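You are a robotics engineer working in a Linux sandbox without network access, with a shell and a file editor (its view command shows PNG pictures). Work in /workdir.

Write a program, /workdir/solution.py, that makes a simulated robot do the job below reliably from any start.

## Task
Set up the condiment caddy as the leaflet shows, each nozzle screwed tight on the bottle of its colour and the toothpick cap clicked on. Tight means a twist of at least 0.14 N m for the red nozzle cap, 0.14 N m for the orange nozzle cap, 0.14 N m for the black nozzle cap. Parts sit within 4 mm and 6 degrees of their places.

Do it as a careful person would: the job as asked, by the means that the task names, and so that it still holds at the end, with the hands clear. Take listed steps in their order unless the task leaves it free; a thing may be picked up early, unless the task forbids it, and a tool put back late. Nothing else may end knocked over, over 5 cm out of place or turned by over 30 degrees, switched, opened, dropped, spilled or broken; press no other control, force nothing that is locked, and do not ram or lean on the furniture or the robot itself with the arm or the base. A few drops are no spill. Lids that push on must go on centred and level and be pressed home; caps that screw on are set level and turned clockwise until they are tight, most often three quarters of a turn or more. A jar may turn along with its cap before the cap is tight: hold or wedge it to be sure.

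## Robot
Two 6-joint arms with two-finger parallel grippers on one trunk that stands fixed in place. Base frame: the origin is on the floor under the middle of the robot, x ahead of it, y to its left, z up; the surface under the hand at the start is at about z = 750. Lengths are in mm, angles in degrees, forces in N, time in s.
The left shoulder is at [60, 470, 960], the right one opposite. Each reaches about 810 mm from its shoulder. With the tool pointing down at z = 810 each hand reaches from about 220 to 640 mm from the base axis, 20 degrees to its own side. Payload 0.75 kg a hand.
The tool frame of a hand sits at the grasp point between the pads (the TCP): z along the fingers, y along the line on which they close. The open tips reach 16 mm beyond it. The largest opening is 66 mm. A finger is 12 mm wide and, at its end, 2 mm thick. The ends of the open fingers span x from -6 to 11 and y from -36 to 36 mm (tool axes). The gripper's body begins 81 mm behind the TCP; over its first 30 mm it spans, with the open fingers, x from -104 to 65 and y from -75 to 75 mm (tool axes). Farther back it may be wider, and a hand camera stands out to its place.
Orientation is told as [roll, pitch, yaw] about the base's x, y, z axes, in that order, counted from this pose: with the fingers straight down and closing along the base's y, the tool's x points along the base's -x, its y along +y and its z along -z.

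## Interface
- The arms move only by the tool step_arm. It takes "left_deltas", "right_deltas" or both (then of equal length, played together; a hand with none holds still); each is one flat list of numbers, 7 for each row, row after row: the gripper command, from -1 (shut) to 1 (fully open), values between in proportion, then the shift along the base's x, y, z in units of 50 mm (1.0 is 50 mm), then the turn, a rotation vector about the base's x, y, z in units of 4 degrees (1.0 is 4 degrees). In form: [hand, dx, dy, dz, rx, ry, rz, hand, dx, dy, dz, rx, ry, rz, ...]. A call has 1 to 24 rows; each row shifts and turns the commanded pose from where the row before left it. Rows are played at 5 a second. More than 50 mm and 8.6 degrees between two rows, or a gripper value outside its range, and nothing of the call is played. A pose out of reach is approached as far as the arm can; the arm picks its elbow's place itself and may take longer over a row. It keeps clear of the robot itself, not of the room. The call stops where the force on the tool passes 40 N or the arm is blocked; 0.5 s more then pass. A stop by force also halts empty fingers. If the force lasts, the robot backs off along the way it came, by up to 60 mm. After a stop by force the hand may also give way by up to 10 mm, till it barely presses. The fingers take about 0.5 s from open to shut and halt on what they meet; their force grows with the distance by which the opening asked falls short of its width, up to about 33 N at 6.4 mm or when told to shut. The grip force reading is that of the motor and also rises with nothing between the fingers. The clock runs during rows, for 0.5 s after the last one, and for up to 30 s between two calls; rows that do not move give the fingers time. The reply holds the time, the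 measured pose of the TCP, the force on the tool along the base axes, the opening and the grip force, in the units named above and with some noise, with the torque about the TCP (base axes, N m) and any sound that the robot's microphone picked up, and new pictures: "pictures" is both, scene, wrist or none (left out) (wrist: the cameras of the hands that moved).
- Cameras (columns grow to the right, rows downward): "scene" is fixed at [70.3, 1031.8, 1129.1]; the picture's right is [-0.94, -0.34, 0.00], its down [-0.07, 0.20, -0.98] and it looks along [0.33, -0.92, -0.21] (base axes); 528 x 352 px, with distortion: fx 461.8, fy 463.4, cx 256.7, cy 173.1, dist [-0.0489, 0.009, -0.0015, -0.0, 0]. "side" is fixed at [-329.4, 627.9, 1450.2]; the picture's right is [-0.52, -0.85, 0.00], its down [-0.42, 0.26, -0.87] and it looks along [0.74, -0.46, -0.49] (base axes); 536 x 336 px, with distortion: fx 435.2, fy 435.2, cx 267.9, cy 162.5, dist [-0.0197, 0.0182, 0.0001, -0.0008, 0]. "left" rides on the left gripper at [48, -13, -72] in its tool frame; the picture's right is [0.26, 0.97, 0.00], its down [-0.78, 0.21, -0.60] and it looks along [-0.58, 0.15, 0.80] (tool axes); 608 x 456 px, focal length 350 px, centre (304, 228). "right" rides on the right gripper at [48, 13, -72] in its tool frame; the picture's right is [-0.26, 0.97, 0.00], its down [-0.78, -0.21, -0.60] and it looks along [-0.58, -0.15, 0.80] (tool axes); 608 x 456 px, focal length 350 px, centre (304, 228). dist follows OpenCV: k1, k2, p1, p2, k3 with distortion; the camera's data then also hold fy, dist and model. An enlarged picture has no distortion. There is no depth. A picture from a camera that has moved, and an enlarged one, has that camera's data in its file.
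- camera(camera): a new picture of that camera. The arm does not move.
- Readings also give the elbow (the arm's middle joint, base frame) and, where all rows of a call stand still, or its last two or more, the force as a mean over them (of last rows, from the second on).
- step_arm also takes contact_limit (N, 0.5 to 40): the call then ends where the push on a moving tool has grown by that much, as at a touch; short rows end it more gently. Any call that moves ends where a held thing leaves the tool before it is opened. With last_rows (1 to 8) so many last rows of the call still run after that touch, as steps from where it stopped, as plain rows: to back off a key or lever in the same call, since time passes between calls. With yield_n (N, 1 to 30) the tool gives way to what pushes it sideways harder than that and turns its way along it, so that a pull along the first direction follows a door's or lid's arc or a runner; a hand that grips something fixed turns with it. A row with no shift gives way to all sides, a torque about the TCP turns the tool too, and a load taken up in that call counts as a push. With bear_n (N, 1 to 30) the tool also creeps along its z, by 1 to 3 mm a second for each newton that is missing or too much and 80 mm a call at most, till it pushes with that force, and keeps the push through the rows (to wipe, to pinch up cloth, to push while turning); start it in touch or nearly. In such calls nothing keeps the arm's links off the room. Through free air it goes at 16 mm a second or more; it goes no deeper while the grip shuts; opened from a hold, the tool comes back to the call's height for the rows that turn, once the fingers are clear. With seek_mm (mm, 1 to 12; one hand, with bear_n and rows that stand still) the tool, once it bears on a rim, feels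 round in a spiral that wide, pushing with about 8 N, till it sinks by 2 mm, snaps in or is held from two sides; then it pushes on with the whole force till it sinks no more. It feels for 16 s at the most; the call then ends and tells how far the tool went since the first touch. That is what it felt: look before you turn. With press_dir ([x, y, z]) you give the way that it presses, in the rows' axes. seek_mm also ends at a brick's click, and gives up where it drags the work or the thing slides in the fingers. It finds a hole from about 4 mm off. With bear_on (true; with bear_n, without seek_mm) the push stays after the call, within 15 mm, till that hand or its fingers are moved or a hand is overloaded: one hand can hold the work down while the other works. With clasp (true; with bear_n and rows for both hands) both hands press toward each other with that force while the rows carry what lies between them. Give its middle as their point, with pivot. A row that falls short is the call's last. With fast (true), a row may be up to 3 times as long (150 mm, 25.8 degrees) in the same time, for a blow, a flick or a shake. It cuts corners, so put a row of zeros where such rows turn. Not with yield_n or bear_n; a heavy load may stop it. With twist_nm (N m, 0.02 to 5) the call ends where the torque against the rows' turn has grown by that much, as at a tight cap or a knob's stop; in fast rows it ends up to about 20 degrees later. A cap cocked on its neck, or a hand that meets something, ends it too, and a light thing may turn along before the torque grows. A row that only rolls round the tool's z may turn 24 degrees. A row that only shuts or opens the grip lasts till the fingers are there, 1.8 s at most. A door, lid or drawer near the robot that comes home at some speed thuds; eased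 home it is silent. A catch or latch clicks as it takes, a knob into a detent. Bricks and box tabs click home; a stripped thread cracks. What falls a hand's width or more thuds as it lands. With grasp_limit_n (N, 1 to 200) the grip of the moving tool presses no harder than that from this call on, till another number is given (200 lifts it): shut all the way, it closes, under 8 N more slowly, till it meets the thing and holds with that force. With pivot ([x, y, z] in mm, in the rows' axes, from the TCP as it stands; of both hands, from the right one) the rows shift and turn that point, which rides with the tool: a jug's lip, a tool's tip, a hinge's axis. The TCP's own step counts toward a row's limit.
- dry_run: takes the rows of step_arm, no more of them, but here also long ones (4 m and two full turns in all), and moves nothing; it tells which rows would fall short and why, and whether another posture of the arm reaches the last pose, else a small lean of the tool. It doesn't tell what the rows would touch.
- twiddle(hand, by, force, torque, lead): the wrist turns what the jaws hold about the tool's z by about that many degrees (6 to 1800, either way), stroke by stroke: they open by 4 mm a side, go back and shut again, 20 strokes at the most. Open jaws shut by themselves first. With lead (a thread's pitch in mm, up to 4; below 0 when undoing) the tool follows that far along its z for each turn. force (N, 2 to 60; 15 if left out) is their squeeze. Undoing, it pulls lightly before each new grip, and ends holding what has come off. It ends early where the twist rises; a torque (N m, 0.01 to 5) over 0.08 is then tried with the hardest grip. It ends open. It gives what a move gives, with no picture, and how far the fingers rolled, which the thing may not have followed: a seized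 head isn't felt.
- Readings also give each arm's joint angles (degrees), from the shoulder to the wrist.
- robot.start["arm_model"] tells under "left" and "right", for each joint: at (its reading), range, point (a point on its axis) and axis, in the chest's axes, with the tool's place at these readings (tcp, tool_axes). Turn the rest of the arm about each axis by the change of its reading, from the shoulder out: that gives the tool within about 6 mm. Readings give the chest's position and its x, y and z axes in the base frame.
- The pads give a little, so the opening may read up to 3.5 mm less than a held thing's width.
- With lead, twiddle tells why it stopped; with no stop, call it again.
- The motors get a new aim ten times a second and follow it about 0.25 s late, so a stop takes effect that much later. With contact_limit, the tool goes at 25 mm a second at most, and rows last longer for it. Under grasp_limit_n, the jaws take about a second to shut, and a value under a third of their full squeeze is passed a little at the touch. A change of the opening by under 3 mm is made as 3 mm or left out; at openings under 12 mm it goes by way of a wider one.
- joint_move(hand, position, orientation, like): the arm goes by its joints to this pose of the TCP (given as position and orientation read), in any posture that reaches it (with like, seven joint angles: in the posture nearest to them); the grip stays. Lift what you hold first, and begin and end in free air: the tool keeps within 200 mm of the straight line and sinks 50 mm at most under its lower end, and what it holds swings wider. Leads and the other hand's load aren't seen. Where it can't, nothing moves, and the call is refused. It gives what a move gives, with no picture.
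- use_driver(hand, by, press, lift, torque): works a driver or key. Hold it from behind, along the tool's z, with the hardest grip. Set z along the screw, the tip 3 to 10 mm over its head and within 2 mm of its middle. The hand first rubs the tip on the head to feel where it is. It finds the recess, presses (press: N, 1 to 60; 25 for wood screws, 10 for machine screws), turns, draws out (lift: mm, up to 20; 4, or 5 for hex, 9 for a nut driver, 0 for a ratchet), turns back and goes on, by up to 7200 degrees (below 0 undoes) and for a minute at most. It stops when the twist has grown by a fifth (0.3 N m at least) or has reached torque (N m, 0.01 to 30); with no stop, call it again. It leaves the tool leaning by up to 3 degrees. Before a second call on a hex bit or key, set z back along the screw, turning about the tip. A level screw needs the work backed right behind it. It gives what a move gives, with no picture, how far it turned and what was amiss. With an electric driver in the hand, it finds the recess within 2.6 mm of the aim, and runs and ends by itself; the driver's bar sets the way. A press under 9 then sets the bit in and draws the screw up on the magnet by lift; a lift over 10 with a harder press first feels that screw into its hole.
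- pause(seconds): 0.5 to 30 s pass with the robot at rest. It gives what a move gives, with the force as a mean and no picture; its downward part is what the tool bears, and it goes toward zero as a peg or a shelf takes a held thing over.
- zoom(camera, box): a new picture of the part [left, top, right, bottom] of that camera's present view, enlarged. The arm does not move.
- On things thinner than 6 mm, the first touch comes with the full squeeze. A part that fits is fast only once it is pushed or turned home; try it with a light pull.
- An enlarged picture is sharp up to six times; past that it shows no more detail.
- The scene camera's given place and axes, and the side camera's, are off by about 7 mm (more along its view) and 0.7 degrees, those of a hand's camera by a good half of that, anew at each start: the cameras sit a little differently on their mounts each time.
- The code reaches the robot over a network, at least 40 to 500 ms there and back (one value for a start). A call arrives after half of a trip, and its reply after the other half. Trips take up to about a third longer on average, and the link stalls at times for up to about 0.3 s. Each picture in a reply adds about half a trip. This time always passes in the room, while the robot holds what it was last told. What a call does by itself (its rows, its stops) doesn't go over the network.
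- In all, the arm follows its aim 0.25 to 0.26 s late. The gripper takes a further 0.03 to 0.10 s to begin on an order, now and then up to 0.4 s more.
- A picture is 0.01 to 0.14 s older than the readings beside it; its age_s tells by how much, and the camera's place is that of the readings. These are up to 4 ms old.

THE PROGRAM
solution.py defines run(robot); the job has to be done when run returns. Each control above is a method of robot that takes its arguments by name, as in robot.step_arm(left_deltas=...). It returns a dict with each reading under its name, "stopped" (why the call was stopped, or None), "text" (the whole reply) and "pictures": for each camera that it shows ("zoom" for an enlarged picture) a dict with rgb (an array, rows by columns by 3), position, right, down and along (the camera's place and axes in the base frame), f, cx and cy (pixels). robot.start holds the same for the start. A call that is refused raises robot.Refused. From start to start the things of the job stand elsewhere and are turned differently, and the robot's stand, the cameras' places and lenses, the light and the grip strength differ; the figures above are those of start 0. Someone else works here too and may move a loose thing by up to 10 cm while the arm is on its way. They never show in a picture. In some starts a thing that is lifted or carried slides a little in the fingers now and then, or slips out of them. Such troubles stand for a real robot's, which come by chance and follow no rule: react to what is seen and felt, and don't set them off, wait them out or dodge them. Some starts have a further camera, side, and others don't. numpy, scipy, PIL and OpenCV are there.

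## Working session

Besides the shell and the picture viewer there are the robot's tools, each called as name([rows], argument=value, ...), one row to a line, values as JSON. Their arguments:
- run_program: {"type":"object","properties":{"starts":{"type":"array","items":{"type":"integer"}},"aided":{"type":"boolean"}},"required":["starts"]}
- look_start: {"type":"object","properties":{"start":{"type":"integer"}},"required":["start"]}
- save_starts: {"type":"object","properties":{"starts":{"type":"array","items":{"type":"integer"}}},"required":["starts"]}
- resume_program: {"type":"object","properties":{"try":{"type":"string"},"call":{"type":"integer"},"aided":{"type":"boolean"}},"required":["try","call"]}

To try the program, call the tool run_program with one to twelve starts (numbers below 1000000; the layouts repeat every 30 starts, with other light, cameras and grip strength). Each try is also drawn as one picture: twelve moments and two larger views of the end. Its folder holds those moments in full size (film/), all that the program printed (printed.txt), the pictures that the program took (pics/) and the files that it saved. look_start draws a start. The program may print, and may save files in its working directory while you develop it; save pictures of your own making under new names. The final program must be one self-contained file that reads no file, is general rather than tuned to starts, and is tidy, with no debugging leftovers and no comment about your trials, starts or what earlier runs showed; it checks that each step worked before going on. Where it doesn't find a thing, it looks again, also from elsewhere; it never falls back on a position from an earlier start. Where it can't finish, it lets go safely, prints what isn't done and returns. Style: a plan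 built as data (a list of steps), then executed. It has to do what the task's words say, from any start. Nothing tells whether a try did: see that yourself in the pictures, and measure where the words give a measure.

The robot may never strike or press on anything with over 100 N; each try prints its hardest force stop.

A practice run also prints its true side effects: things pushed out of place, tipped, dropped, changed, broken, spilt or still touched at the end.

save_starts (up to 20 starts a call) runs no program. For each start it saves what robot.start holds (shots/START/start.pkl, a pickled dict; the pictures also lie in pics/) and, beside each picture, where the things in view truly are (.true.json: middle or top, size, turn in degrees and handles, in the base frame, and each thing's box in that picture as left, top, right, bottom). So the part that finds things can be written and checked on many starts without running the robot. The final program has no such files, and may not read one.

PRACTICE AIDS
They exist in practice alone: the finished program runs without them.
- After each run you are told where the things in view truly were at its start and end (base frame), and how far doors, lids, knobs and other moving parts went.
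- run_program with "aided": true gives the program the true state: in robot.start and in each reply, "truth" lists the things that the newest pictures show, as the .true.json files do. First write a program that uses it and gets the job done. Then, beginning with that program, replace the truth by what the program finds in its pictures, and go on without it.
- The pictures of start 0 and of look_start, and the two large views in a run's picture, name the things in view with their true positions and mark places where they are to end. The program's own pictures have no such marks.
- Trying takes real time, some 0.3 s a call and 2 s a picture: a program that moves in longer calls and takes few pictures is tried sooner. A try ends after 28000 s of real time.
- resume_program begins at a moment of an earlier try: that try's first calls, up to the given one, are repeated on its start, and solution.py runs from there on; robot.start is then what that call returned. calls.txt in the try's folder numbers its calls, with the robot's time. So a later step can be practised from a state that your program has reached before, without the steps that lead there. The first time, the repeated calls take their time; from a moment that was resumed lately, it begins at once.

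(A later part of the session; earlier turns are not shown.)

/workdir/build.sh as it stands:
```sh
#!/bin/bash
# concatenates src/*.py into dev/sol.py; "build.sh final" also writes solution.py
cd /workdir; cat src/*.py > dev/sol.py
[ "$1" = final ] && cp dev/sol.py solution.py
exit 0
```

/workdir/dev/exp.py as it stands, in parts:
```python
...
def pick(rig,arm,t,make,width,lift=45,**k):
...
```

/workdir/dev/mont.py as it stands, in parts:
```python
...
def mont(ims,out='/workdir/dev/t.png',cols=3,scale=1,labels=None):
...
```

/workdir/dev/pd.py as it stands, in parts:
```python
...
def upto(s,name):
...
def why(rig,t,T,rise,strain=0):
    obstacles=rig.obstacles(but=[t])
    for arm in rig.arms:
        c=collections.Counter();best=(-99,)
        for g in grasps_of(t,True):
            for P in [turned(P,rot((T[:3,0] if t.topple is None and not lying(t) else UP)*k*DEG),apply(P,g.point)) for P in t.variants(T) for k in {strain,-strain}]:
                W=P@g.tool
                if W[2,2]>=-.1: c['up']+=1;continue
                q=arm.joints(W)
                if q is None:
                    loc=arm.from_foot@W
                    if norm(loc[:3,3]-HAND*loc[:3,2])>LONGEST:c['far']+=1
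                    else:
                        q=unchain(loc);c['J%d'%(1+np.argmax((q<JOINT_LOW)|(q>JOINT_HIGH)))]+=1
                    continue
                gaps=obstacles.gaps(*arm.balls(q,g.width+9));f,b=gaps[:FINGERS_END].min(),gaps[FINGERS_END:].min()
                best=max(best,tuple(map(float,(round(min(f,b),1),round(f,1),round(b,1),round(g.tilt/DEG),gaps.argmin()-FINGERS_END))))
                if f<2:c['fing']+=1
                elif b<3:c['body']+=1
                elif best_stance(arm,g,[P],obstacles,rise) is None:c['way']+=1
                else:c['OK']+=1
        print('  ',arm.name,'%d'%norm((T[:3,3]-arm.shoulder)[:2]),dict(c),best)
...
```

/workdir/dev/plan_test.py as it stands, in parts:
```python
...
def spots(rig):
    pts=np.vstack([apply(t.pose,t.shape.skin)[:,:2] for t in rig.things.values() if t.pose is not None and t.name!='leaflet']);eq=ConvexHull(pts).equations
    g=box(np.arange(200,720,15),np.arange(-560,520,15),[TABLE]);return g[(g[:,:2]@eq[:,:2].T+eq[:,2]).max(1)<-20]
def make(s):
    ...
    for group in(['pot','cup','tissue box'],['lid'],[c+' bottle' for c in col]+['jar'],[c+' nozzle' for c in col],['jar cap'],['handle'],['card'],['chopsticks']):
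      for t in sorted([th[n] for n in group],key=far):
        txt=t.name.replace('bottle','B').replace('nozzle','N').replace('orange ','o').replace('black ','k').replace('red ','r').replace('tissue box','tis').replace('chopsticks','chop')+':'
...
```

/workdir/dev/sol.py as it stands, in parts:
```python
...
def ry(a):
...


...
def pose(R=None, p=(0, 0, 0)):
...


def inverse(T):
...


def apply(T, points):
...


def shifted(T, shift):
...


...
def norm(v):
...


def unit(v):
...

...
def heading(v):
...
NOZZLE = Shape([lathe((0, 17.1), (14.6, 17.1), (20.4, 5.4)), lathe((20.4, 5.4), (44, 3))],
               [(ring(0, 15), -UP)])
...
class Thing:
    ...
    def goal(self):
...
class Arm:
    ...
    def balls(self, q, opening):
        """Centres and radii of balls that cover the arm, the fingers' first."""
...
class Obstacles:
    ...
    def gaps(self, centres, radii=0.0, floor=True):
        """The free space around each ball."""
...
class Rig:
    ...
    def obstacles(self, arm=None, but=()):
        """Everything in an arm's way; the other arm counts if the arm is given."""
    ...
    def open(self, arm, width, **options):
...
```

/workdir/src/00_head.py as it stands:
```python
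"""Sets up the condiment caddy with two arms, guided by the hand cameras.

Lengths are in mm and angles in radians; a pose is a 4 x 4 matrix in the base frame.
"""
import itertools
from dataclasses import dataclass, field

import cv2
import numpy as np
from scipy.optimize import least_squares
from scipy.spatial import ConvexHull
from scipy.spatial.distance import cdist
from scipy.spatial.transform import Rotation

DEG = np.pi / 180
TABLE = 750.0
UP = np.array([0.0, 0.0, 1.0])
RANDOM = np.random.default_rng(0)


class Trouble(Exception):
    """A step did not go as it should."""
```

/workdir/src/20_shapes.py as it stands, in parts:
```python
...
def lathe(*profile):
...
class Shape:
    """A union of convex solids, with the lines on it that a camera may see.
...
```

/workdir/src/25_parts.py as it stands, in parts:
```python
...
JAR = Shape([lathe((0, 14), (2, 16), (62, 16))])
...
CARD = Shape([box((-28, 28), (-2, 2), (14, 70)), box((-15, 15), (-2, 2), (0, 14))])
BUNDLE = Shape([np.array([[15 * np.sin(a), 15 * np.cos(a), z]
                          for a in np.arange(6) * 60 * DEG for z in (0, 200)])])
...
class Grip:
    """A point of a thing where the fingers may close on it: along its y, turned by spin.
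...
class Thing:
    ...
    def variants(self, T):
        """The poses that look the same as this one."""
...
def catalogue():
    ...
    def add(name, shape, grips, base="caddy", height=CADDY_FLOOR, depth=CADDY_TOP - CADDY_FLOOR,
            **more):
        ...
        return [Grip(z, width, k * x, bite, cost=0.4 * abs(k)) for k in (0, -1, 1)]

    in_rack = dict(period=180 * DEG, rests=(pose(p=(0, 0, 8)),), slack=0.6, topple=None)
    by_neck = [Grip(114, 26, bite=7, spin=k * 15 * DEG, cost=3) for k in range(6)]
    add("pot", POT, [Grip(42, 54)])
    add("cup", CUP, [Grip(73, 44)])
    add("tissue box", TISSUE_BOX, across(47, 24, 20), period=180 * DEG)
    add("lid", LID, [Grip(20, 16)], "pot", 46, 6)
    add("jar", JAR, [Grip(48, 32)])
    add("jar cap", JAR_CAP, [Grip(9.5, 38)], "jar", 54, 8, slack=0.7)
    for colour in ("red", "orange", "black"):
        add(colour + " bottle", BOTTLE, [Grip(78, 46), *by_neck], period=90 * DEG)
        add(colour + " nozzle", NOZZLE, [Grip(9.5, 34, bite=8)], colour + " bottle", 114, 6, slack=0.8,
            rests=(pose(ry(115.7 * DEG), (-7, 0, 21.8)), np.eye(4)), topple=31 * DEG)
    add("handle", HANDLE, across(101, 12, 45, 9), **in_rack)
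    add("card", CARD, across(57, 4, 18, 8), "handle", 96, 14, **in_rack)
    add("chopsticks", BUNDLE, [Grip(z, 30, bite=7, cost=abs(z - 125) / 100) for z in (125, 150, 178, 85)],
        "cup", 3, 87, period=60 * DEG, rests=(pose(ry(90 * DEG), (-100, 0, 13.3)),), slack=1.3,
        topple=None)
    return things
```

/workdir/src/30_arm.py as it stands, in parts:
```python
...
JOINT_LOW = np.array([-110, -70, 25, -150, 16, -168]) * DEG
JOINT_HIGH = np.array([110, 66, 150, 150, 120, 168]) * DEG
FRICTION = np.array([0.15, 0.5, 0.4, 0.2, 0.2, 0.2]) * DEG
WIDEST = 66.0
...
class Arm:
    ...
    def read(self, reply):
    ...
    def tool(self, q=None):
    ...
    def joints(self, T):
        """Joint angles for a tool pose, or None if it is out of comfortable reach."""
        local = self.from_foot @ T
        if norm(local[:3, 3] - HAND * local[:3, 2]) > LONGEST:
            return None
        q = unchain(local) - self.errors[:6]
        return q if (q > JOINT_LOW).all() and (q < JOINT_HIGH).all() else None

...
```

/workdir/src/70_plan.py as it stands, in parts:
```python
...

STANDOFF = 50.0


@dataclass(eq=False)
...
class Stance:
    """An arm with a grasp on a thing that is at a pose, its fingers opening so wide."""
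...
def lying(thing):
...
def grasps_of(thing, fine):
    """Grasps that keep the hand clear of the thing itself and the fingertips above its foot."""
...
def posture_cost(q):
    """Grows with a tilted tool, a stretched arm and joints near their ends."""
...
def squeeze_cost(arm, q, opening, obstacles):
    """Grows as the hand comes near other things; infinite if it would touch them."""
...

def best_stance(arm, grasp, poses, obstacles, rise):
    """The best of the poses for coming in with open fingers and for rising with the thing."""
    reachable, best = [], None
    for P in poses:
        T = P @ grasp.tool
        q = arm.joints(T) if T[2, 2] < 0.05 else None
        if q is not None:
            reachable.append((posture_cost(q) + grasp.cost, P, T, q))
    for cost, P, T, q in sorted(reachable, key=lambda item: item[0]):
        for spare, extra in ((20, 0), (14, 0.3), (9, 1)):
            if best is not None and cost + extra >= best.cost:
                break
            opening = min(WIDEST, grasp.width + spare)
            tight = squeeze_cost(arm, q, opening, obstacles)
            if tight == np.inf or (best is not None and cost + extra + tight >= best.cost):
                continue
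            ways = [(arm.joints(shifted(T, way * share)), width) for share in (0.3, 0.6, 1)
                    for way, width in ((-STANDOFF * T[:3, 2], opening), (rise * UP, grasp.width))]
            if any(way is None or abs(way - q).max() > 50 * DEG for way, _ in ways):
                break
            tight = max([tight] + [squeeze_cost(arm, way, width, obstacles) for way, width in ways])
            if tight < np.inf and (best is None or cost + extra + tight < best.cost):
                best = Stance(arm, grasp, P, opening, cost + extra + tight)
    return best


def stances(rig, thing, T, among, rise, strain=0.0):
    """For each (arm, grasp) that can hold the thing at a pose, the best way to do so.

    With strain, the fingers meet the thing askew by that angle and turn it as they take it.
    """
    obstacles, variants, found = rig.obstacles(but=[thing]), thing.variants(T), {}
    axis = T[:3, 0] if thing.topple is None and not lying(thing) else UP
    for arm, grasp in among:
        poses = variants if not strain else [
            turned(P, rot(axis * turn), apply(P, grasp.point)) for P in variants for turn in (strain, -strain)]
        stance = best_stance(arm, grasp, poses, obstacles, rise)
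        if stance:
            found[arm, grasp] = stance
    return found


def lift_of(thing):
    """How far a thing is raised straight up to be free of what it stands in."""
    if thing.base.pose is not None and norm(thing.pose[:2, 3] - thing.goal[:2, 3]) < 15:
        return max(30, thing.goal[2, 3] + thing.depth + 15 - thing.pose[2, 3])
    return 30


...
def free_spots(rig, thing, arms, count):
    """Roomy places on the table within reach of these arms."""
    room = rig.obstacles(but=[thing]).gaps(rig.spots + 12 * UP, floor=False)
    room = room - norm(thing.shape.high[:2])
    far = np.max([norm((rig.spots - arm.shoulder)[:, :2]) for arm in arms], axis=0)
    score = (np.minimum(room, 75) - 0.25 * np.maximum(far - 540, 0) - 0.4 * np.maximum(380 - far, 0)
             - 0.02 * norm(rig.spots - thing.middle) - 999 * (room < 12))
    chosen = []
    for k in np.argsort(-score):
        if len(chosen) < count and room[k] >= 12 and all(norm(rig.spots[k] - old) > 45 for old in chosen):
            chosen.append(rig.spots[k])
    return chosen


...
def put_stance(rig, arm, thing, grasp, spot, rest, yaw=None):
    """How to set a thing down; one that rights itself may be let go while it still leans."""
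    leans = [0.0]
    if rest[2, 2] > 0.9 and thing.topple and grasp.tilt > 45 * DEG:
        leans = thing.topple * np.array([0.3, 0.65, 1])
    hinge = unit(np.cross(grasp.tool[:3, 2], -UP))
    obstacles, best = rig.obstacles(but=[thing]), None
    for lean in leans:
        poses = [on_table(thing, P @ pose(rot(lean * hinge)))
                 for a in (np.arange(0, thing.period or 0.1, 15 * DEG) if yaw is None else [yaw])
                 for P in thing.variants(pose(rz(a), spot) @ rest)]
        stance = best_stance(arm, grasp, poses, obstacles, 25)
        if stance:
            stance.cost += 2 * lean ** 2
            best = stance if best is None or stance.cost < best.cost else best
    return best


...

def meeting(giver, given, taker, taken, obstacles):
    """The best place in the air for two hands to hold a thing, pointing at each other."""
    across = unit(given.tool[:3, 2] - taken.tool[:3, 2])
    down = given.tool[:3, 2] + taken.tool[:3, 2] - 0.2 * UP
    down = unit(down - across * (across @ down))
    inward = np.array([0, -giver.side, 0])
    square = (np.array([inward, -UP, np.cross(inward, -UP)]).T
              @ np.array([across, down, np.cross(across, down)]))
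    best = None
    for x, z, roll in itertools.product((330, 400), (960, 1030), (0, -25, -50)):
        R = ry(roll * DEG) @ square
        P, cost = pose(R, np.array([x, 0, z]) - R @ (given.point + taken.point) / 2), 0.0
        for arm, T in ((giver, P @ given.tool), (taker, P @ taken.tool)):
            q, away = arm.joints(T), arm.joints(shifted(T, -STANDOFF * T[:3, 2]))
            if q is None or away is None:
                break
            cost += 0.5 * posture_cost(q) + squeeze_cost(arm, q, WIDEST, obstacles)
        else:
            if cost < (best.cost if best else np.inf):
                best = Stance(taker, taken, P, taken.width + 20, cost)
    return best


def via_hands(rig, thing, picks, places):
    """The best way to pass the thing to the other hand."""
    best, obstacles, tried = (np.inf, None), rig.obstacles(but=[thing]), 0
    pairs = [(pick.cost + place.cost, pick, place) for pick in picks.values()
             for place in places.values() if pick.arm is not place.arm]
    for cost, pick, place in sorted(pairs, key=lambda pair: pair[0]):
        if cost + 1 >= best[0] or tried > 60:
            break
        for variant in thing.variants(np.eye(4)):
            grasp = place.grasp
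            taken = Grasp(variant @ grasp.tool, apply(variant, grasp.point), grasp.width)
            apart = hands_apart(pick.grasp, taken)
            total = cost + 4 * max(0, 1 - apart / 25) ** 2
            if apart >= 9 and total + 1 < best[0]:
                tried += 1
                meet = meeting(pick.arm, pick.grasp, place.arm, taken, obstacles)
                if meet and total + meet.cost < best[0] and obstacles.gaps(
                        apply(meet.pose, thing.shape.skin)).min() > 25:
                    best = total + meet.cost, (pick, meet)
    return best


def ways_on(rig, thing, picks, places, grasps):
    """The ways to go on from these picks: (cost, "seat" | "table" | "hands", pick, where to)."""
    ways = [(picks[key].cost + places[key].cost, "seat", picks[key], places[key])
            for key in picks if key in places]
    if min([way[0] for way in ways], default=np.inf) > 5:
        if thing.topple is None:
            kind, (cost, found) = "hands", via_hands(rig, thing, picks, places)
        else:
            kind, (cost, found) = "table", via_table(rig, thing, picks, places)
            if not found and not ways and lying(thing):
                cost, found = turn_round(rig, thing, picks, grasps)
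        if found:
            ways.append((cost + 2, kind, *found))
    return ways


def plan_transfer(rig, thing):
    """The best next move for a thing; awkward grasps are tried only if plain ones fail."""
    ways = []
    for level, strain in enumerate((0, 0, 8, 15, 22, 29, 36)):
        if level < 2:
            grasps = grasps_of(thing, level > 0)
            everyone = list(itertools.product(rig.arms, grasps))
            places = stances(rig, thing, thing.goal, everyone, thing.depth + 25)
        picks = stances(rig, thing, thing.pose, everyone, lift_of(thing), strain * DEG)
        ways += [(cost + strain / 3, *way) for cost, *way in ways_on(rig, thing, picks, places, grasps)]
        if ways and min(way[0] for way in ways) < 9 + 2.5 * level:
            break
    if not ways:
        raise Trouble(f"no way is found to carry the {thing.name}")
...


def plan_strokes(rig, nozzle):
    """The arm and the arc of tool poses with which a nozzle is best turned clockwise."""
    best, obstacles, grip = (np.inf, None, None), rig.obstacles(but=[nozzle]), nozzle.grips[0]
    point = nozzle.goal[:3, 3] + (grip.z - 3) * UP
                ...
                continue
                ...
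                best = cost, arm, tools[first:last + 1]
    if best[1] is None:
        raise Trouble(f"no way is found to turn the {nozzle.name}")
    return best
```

View /workdir/dev/lay1.png

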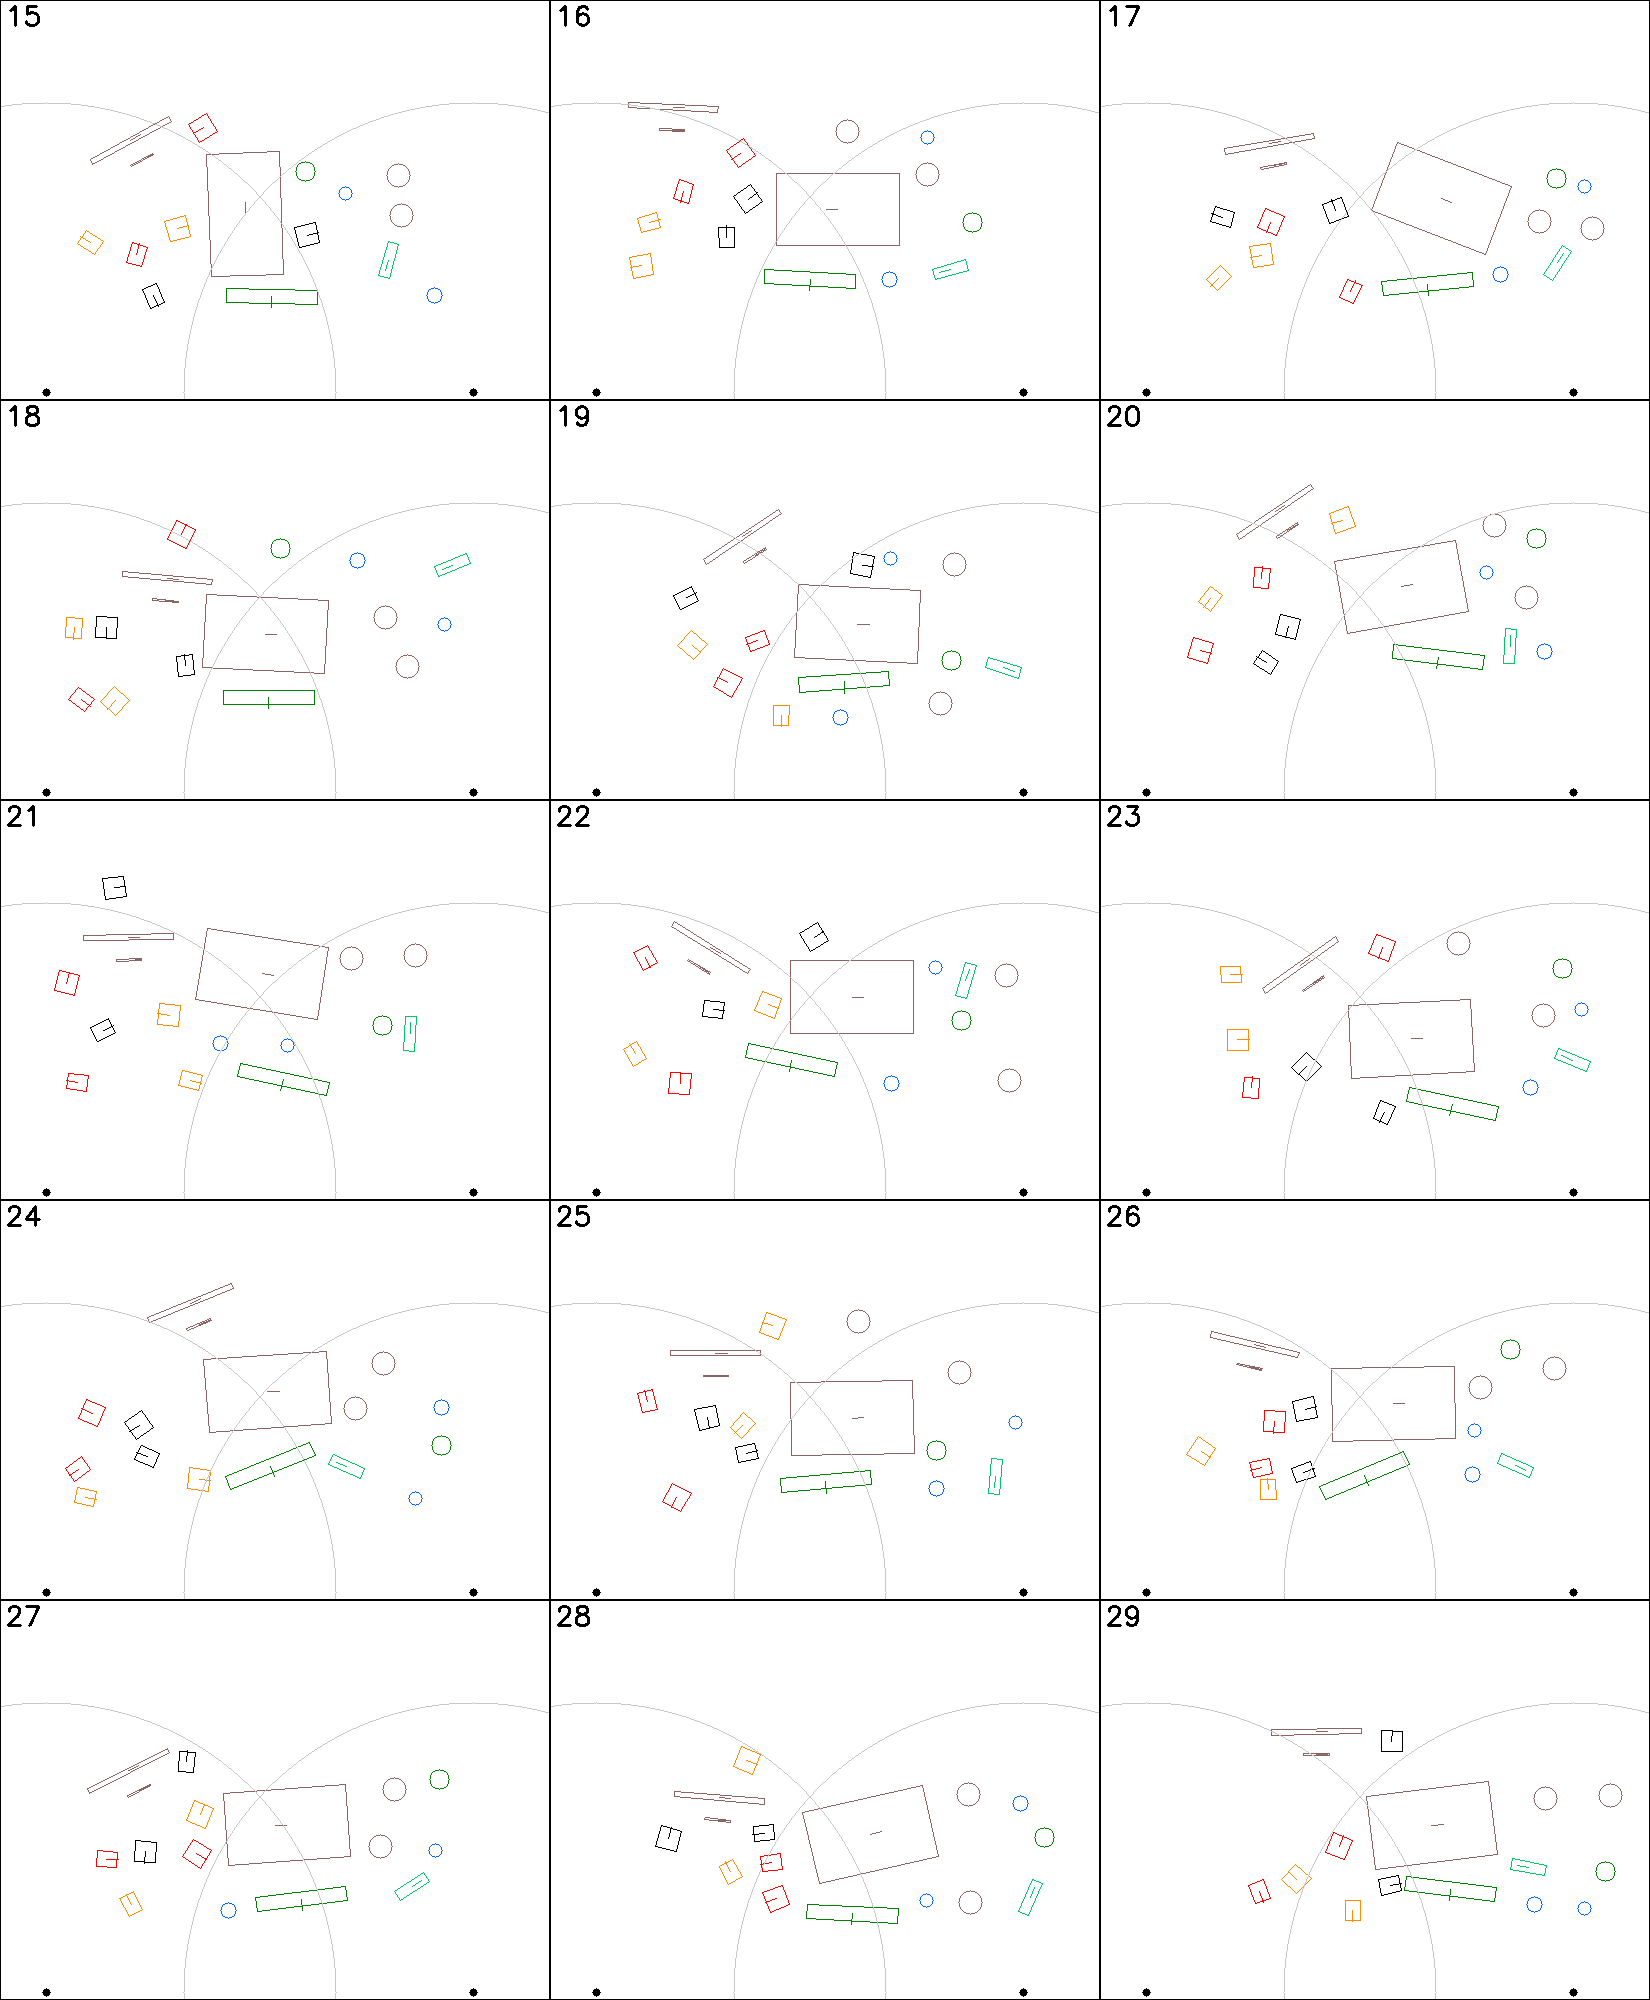

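```bash
cd /workdir; python3 - <<'E'
p='src/70_plan.py';s=open(p).read()
s=s.replace("def best_stance(arm, grasp, poses, obstacles, rise):","def best_stance(arm, grasp, poses, obstacles, rise, spares):")
s=s.replace("for spare, extra in ((20, 0), (14, 0.3), (9, 1)):","for spare, extra in zip(spares, (0, 0.3, 1)):")
s=s.replace("STANDOFF = 50.0\n","STANDOFF = 50.0\nTO_TAKE, TO_LEAVE = (20, 14, 9), (14, 9, 5)  # how much wider than a thing the fingers may open\n")
s=s.replace("def stances(rig, thing, T, among, rise, strain=0.0):","def stances(rig, thing, T, among, rise, spares=TO_TAKE, strain=0.0):")
s=s.replace("stance = best_stance(arm, grasp, poses, obstacles, rise)","stance = best_stance(arm, grasp, poses, obstacles, rise, spares)")
s=s.replace("stance = best_stance(arm, grasp, poses, obstacles, 25)","stance = best_stance(arm, grasp, poses, obstacles, 25, TO_LEAVE)")
s=s.replace("places = stances(rig, thing, thing.goal, everyone, thing.depth + 25)","places = seats(rig, thing, everyone)")
s=s.replace("lift_of(thing), strain * DEG)","lift_of(thing), TO_TAKE, strain * DEG)")
s=s.replace("(0, 0, 8, 15, 22, 29, 36)","(0, 0, 8, 15, 22, 30, 40, 50, 62)")
s=s.replace('''def lift_of(thing):''','''def seats(rig, thing, among):
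    return stances(rig, thing, thing.goal, among, thing.depth + 25, TO_LEAVE)


def lift_of(thing):''')
a=s.index("def meeting(");b=s.index("def via_hands")
s=s[:a]+'''def meeting(thing, giver, given, taker, taken, obstacles):
    """The best place in the air for two hands to hold a thing, pointing at each other."""
    across = given.tool[:3, 2] - taken.tool[:3, 2]
    down = given.tool[:3, 2] + taken.tool[:3, 2] - 0.2 * UP if thing.topple is None else -UP
    down = unit(down - across * (across @ down) / (across @ across) * (thing.topple is None))
    across = unit(across - down * (across @ down))
    inward = np.array([0, -giver.side, 0])
    square = (np.array([inward, -UP, np.cross(inward, -UP)]).T
              @ np.array([across, down, np.cross(across, down)]))
    best = None
    for x, z, roll in itertools.product((330, 400), (960, 1030), (0, -25, -50)):
        R = ry(roll * DEG * (thing.topple is None)) @ square
        P, cost = pose(R, np.array([x, 0, z]) - R @ (given.point + taken.point) / 2), 0.0
        for arm, T in ((giver, P @ given.tool), (taker, P @ taken.tool)):
            q, away = arm.joints(T), arm.joints(shifted(T, -STANDOFF * T[:3, 2]))
            if q is None or away is None:
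                break
            cost += 0.5 * posture_cost(q) + squeeze_cost(arm, q, WIDEST, obstacles)
        else:
            if cost < (best.cost if best else np.inf):
                best = Stance(taker, taken, P, min(WIDEST, taken.width + 20), cost)
    return best


'''+s[b:]
s=s.replace("meet = meeting(pick.arm,","meet = meeting(thing, pick.arm,")
s=s.replace("    for cost, pick, place in sorted(pairs, key=lambda pair: pair[0]):\n        if cost + 1 >= best[0] or tried > 60:","    for cost, pick, place in sorted(pairs, key=lambda pair: pair[0])[:2500]:\n        if cost + 1 >= best[0] or tried > 60:")
s=s.replace("        for variant in thing.variants(np.eye(4)):\n","        for variant in thing.variants(np.eye(4))[::1 if thing.period else 6]:\n")
a=s.index("    if min([way[0] for way in ways], default=np.inf) > 5:");b=s.index("def plan_transfer")
s=s[:a]+'''    detours = [("hands", via_hands, places)]
    if thing.topple is not None:
        detours = [("table", via_table, places),
                   ("table", turn_round, grasps) if lying(thing) else detours[0]]
    for rank, (kind, detour, onward) in enumerate(detours):
        if min([way[0] for way in ways], default=np.inf) > 5 + 7 * rank:
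            cost, found = detour(rig, thing, picks, onward)
            if found:
                ways.append((cost + 2 + 2 * rank, kind, *found))
    return ways


'''+s[b:]
s=s.replace('''def plan_strokes(''','''def best_order(rig, things):
    """The order in which the things, once seated, are least in the way of those that follow."""
    kept = {thing: thing.pose for thing in things}

    @functools.cache
    def cost(thing, before):
        for other in things:
            other.pose = other.goal if other in before else kept[other]
        near = min(rig.arms, key=lambda arm: norm(arm.shoulder - thing.middle))
        grasps = [grasp for grasp in grasps_of(thing, False) if grasp.tool[0, 2] >= 0]
        places = seats(rig, thing, itertools.product(rig.arms, grasps))
        return min([30] + [place.cost + 4 * (place.arm is not near) for place in places.values()])

    order = min(itertools.permutations(things), key=lambda order: sum(
        cost(thing, frozenset(order[:k])) for k, thing in enumerate(order)))
    for thing in things:
        thing.pose = kept[thing]
    return order


def plan_strokes(''')
open(p,'w').write(s)
p='src/00_head.py';s=open(p).read();s=s.replace("import itertools","import functools\nimport itertools");open(p,'w').write(s)
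p='src/30_arm.py';s=open(p).read()
s=s.replace("[110, 66, 150,","[110, 68.5, 150,")
s=s.replace("(q < JOINT_HIGH).all()","(q + np.maximum(self.errors[:6], 0) < JOINT_HIGH).all()")
open(p,'w').write(s)
p='src/25_parts.py';s=open(p).read()
a=s.index("BUNDLE = ");b=s.index("RACK = ")
s=s[:a]+"BUNDLE = Shape([lathe((0, 14), (200, 14))], step=5)\n"+s[b:]
s=s.replace('''Grip(z, 30, bite=7, cost=abs(z - 125) / 100) for z in (125, 150, 178, 85)],
        "cup", 3, 87, period=60 * DEG, rests=(pose(ry(90 * DEG), (-100, 0, 13.3)),), slack=1.3,
        topple=None)''','''Grip(z, 30, bite=5.5, cost=abs(z - 125) / 100) for z in (125, 150, 178, 85)],
        "cup", 3, 87, rests=(pose(ry(90 * DEG), (-100, 0, 14)),), slack=1.3, topple=None)''')
s=s.replace('add("jar", JAR, [Grip(48, 32)])','add("jar", JAR, [Grip(48, 32), Grip(15, 32, cost=3)])')
open(p,'w').write(s)
p='dev/plan_test.py';s=open(p).read()
s=s.replace("sorted([th[n] for n in group],key=far)","best_order(rig,[th[n] for n in group])").replace("max(1)<-20","max(1)<-5")
open(p,'w').write(s)
p='dev/pd.py';s=open(p).read();s=s.replace("[P],obstacles,rise)","[P],obstacles,rise,TO_LEAVE)").replace("g.width+9","g.width+5");open(p,'w').write(s)
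E
./build.sh; cd dev; export OMP_NUM_THREADS=1; (timeout 570 python3 plan_test.py 0 12 16 28 14 10 4 > p0.txt 2>&1 &  timeout 570 python3 plan_test.py 7 15 18 3 9 23 13 > p1.txt 2>&1; wait); cat p0.txt p1.txt
```

```text
0 11s oN:L70=4 @R0/120/1 |rN:L70=3 @R10/120/1 |kN:FAIL(to ca) |handle:L60>6 |card:L40>5 
12 21s kB:L30_4 R30=1 |oB:L0_5 R30=2 |kN:L60=4 @R30/120/2 |oN:L70=4 @R5/120/1 |rN:L70=3 @R0/120/1 |jar cap:FAIL(to ca) |handle:L50>7 
16 56s oB:L0_3 R30=1 |rB:L20>10 |rN:L115_13 L115_13 L115_13 L115_13 L115_13 @R0/120/1 |oN:L70=3 @R15/120/2 |kN:L80=3 @R20/80/3 |handle:L30=10 
28 56s kN:L75_9 R10=0 @R0/120/1 |oN:L70=6 @R0/120/1 |rN:L70=3 @R0/120/1 |handle:L20>5 |chop:R90=11 
14 13s oB:L0_4 R40=2 |kB:L50=8 |jar:R0_3 L40=1 |kN:R70=4 @R45/60/4 |oN:L70_5 R30=1 @R40/80/3 |rN:L70_5 R20=0 @R35/100/2 |handle:L55=13 |card:L40>6 
10 16s kB:R55=9 |kN:R70=3 @R0/120/1 |rN:L70=3 @R30/100/2 |oN:R80=3 @R15/120/2 |handle:L35>11 |card:L40>5 |chop:R110>7 
4 16s lid:R0_4 L30=1 |rN:L70=3 @L20/120/2 |kN:L80=3 @R15/120/1 |oN:L70=3 @L20/80/2 |handle:L20>5 |card:L20>5 
7 17s oB:L10_3 R20=0 |kB:L30_4 R10=0 |oN:L90_9 R20=0 @R30/120/2 |kN:L70_5 R10=0 @R10/120/1 |rN:L115_13 L80=3 @L45/60/4 |handle:L0>19 |card:L5>14 |chop:R90=7 
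15 31s tis:R20_4 L40=1 |kN:L115_13 L80=3 @R35/100/2 |oN:L70=3 @R15/120/2 |rN:L80=4 @R0/120/1 |jar cap:FAIL(to ca) |chop:L60=4 
18 26s rN:L80=5 @L0/120/1 |oN:L80=4 @L0/120/1 |kN:L75_8 L10=0 @R0/120/1 |chop:L30=6 
3 12s kB:L0_3 R30=1 |oN:L90_7 R20=0 @R30/100/2 |rN:L80_4 R10=0 @R15/120/2 |kN:L70=3 @R25/80/3 |jar cap:R0_4 L30=2 |handle:L15>16 |card:L15>10 
9 27s jar:R10_3 L30=1 |oB:L0_3 R40=1 |rB:L0_3 R20=0 |rN:L90_7 R20=0 @R30/120/2 |oN:L0_3 R30=1 @R25/60/4 |kN:L120_13 L90=5 @L45/40/5 |jar cap:R0_4 L30=1 |handle:L15>9 |card:L20>5 
23 76s rB:R40_3 R0=0 |rN:L80=3 @R0/120/1 |kN:R120_13 R80=3 @R0/120/1 |oN:L115_13 L70=4 @R0/120/1 |handle:L20=5 |chop:R90>10 
13 14s tis:R0_3 R40=1 |jar:R50=4 |kB:L0_3 R40=1 |oB:L10_3 R20=0 |rB:L10_2 R10=0 |rN:L70_5 R10=0 @R10/120/1 |oN:R70=3 @R20/80/3 |kN:L90_8 R30=1 @R40/30/7 |jar cap:R10_5 L50=3 |handle:L40>7 |card:L30>5 
```

```bash
cd /workdir/dev; export OMP_NUM_THREADS=1; cat > t1.py <<'E'
from pd import *
for s,name in((12,'jar cap'),(15,'jar cap')):
  rig=upto(s,name);t=rig.things[name];arm=rig.arms[1];ob=rig.obstacles(but=[t])
  for g in grasps_of(t,True):
    rows=[]
    for az in range(0,360,5):
        W=t.goal@pose(rz(az*DEG))@g.tool;q=arm.joints(W)
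        if q is None: continue
        c,r=arm.balls(q,g.width+5);gaps=ob.gaps(c,r,floor=False);k=gaps.argmin()
        rows.append((round(gaps.min(),1),round(heading(W[:3,2])/DEG),apply(inverse(W),c[k]).round(),apply(inverse(rig.things['caddy'].pose),c[k]).round()))
    if rows and g.tool[0,2]>0: print(s,round(g.tilt/DEG),len(rows),*max(rows,key=lambda r:r[0]))
rig=upto(0,'black nozzle');t=rig.things['black nozzle'];arm=rig.arms[1]
for st in(50,62,70):
  p=stances(rig,t,t.pose,[(arm,g) for g in grasps_of(t,True)],30,TO_TAKE,st*DEG);print(st,[(round(k[1].tilt/DEG),round(v.cost,1)) for k,v in p.items()])
  why(rig,t,t.pose,30,st)
E
python3 t1.py
```

```text
12 20 5 -1.9 36 [ 28.  26. -48.] [ 48. -47. 118.]
12 25 15 -5.9 61 [  9.  66. -74.] [ 21. -47. 146.]
12 30 19 -1.8 81 [  8.  46. -28.] [ 50. -60. 103.]
12 35 21 -0.2 86 [-25.  49. -38.] [ 50. -46. 128.]
12 40 23 1.0 91 [ -2.  46. -28.] [ 53. -66. 105.]
12 45 20 1.6 91 [ -9.  41. -19.] [ 58. -58. 102.]
12 50 19 1.8 91 [ -9.  41. -19.] [ 58. -61. 101.]
12 55 18 1.8 91 [-17.  41. -19.] [ 58. -58. 106.]
12 60 20 2.0 91 [-17.  41. -19.] [ 58. -61. 104.]
12 65 20 3.1 91 [-17.  41. -19.] [ 58. -64. 103.]
12 70 18 4.6 91 [-17.  41. -19.] [ 58. -67. 101.]
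15 25 5 -7.3 37 [  9.  47. -92.] [ 31. -34. 163.]
15 30 13 -8.5 57 [-11.  47. -74.] [ 43. -42. 152.]
15 35 17 -3.4 82 [  8.  46. -28.] [ 49. -63. 101.]
15 40 19 0.0 87 [ -2.  46. -28.] [ 51. -62. 105.]
15 45 20 1.6 92 [ -9.  41. -19.] [ 58. -58. 102.]
15 50 16 1.8 92 [ -9.  41. -19.] [ 58. -61. 101.]
15 55 16 3.6 97 [-17.  41. -19.] [ 59. -62. 106.]
15 60 17 4.9 97 [-17.  41. -19.] [ 59. -65. 104.]
15 65 18 3.1 92 [-17.  41. -19.] [ 58. -64. 103.]
15 70 17 4.6 92 [-17.  41. -19.] [ 58. -67. 101.]
50 []
   left 781 {'up': 1856, 'far': 1072} (-99,)
   right 731 {'up': 1856, 'far': 993, 'J2': 61, 'J5': 9, 'fing': 3, 'J4': 6} (-27.8, -4.3, -27.8, 75.0, 59.0)
62 []
   left 781 {'up': 1856, 'far': 1072} (-99,)
   right 731 {'up': 1856, 'far': 994, 'J2': 61, 'J5': 8, 'fing': 4, 'J4': 4, 'J6': 1} (-34.3, -3.9, -34.3, 90.0, 1.0)
70 []
   left 781 {'up': 1856, 'far': 1072} (-99,)
   right 731 {'up': 1856, 'far': 994, 'J2': 60, 'J5': 4, 'fing': 9, 'J4': 4, 'J6': 1} (-21.1, 1.5, -21.1, 75.0, 14.0)
```

```bash
cd /workdir; python3 - <<'E'
p='src/70_plan.py';s=open(p).read()
s=s.replace("(14, 9, 5)","(14, 9, 3)")
s=s.replace('''        near = min(rig.arms, key=lambda arm: norm(arm.shoulder - thing.middle))
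''','''        if thing.shape is NOZZLE:
            return plan_strokes(rig, thing)[0]
        near = min(rig.arms, key=lambda arm: norm(arm.shoulder - thing.middle))
''')
s=s.replace("best, obstacles, grip = (np.inf, None, None),","best, obstacles, grip = (99.0, None, None),")
s=s.replace('''    if best[1] is None:
        raise Trouble(f"no way is found to turn the {nozzle.name}")
''','')
s=s.replace("(room < 12)","(room < 9)").replace("room[k] >= 12","room[k] >= 9")
open(p,'w').write(s)
p='dev/plan_test.py';s=open(p).read();s=s.replace("np.arange(200,720,15),np.arange(-560,520,15)","np.arange(200,720,10),np.arange(-560,520,10)");open(p,'w').write(s)
E
./build.sh; cd dev; cat > t1.py <<'E'
from exp import *
from mont import mont
d=pickle.load(open('/workdir/runs/012_start0/survey.pkl','rb'));print(d.keys(),len(d['views']))
mont([v['rgb'] for v in d['views'][16:]],cols=3,scale=.95)
E
python3 t1.py; cat ../solution.py | head -40
```

```text
dict_keys(['views', 'truth', 'caddy', 'errors']) 28
import sys;sys.path.insert(0,'/workdir/dev')
from exp import *
def run(robot):
  rig=setup(robot,'012_start5');L,R=rig.arms;th=rig.things;b=th['red bottle'];n=th['black nozzle'];n.pose=None
  def st(tag,pic=False):
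      r=rig.reply;o=''
      if pic:
          tr={NAMES[o['name']]:o for o in robot.camera(camera='left')['truth']};o=[(tr[n]['centre'][2],tr[n]['yaw'],tr[n]['tilt']) for n in('black nozzle','red bottle','caddy') if n in tr]
      M=np.array(r['left_wrist_torque']);ax=L.reading[:3,2]
      print(tag,'M6 %.2f'%(M@ax/-ax[2]),'Mz',M[2],'miss',L.tool()[:3,3]-L.tool(L.aim)[:3,3],'lag %.1f'%((L.aim-L.q)[5]/DEG),o,r['stopped'] or '',*[l for l in r['text'].split('\n') if not l.startswith(('left','right','time','chest','truth'))])
  rig.open(L,50);rig.glide(L,shifted(L.tool(),50*UP));c=b.goal[:3,3];z=114.
  def at(a): return pose(tool_axes(a*DEG,32*DEG),c+[0,0,z+9])@pose(p=(0,0,-5))
  rig.travel(L,L.joints(shifted(at(-20),UP*50)));rig.glide(L,at(-20));turn=0
  for k in range(8):
      m=rig.settle(L,at(-20),10*UP,1.2);rig.open(L,0,grasp_limit_n=20);st('grip %s'%m,k==0)
      a=-20;steps=[45,45] if turn<300 else [10]*9
      for s in steps:
          z-=s/360*3.5;rig.play(L,[L.joints(at(x)) for x in np.linspace(a,a-s,5)[1:]],60,2);a-=s;turn+=s
          M=np.array(rig.reply['left_wrist_torque'])@L.reading[:3,2]/.85
          if s>10 or abs(M)>.12 or a==-110: st(turn,a==-110 or abs(M)>.12)
          rig.learn(L,.5)
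          if abs(M)>1 or 'crack' in rig.reply['text']:return
      rig.open(L,46);rig.play(L,[L.joints(at(x)) for x in np.linspace(a,-20,10)[1:]],100)
```

View /workdir/dev/t.png

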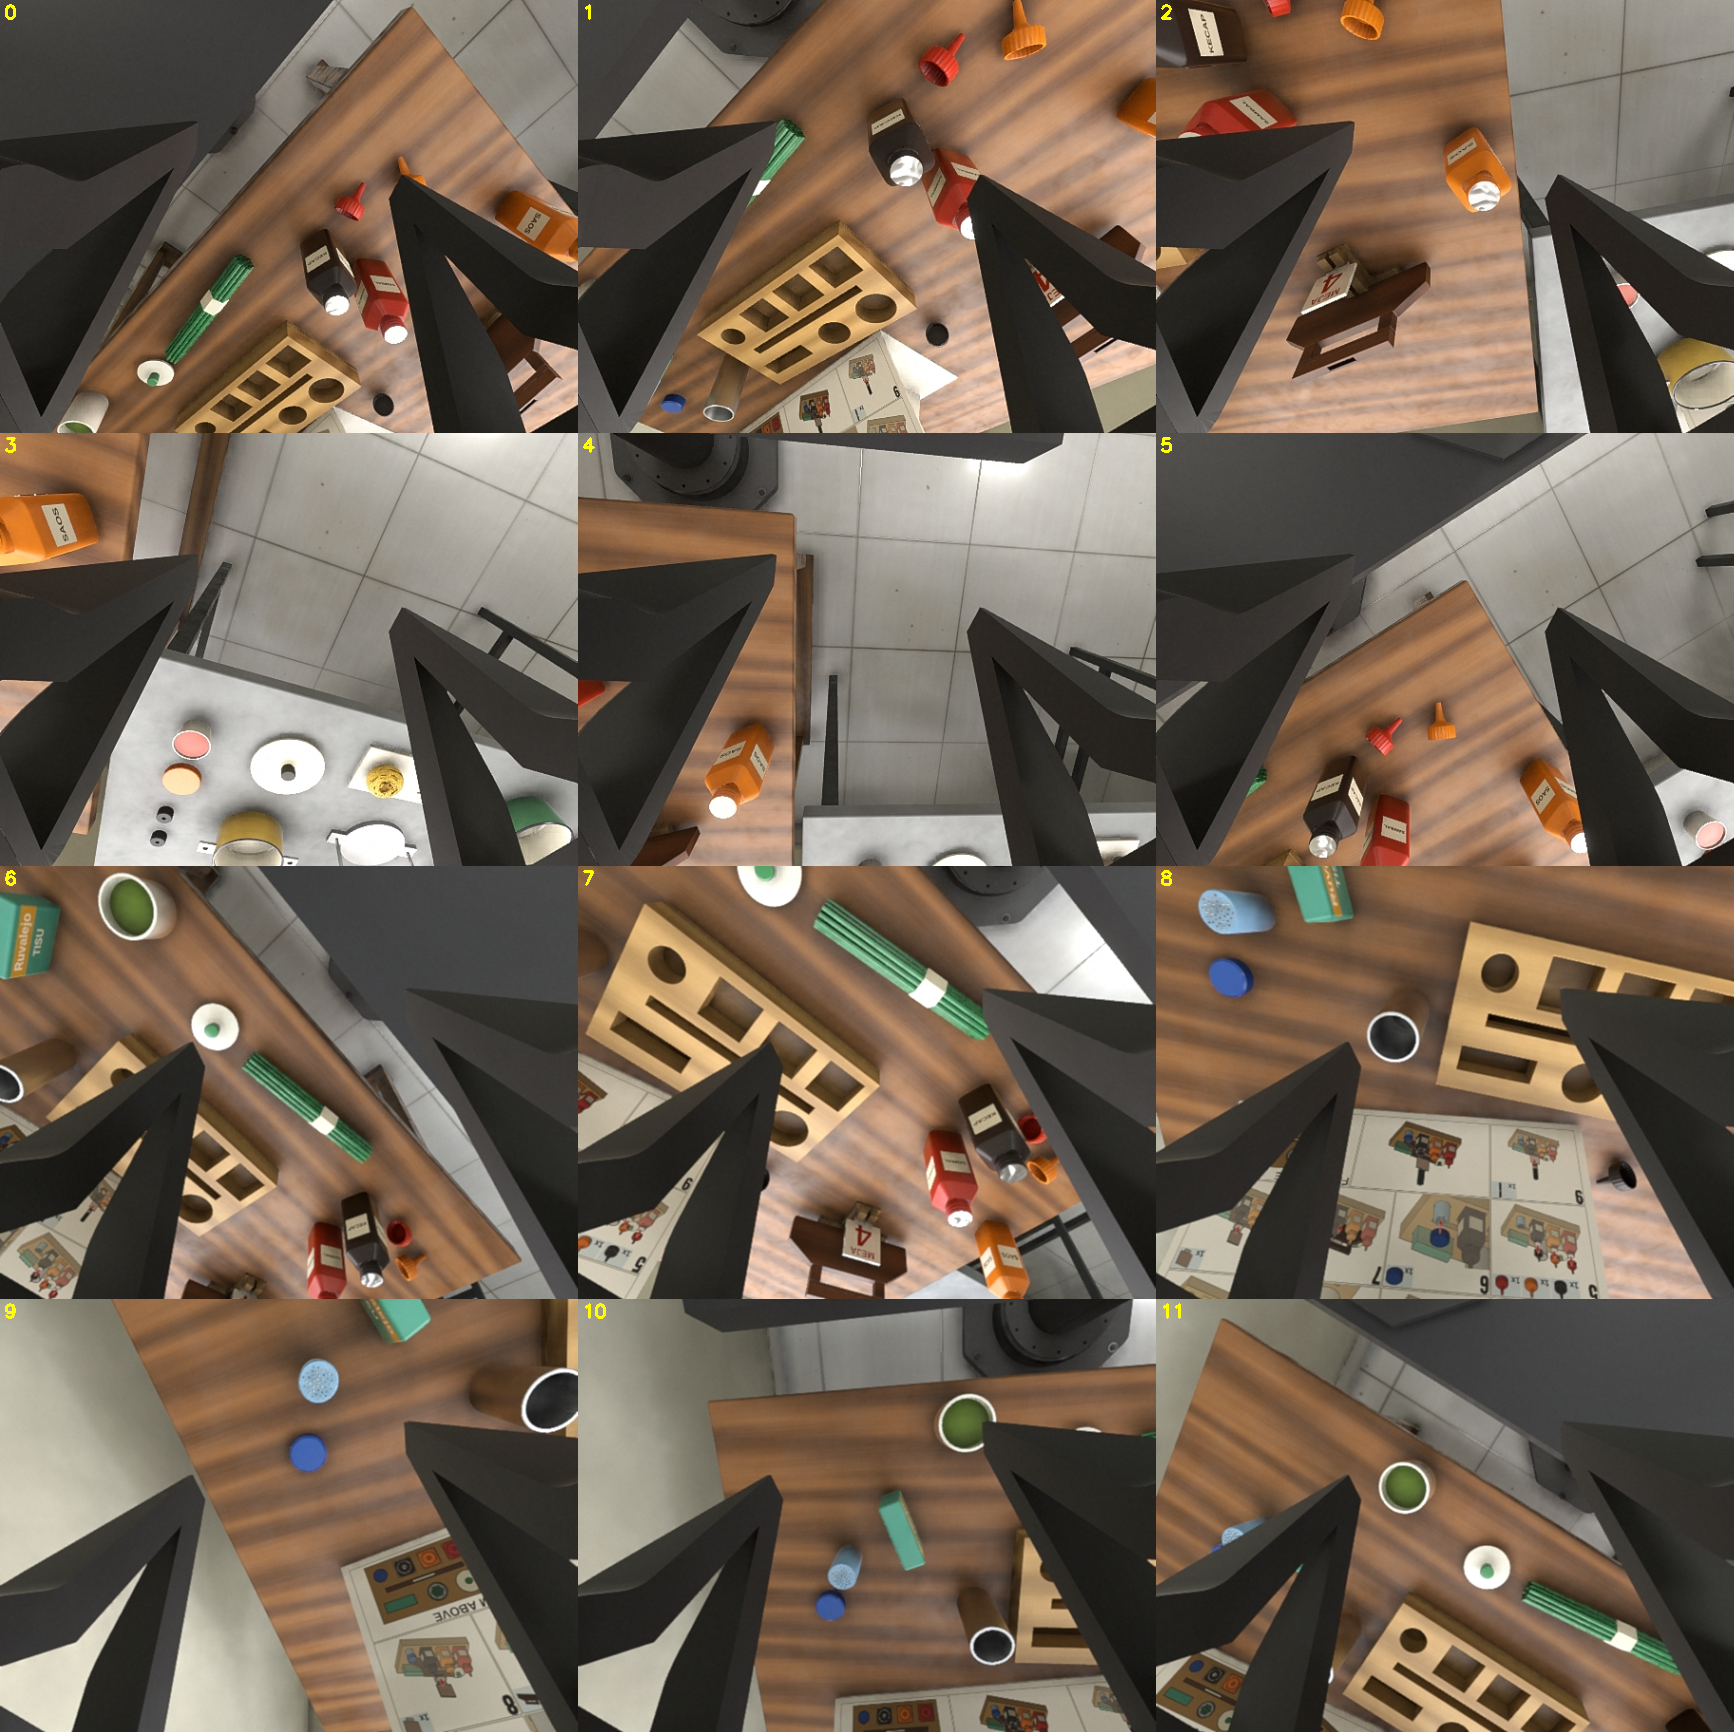

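```bash
cd /workdir/dev; cat > t1.py <<'E'
from exp import *
from mont import mont
ims=[]
for s in range(30):
    d=pickle.load(open(f'/workdir/shots/{s}/start.pkl','rb'));p=d['pictures']['scene'];im=p['rgb']
    c=np.array([450,-50,780])-p['position'];u=p['cx']+p['f']*(c@p['right'])/(c@p['along']);v=p['cy']+p['f']*(c@p['down'])/(c@p['along']);k=p['f']/(c@p['along'])*520/160
    M=np.array([[k,0,u-160*k],[0,k,v-100*k]]);ims.append(cv2.warpAffine(im,M,(320,200),flags=cv2.WARP_INVERSE_MAP|cv2.INTER_LINEAR))
mont(ims,cols=5)
E
python3 t1.py
```

```text
(no output)
```

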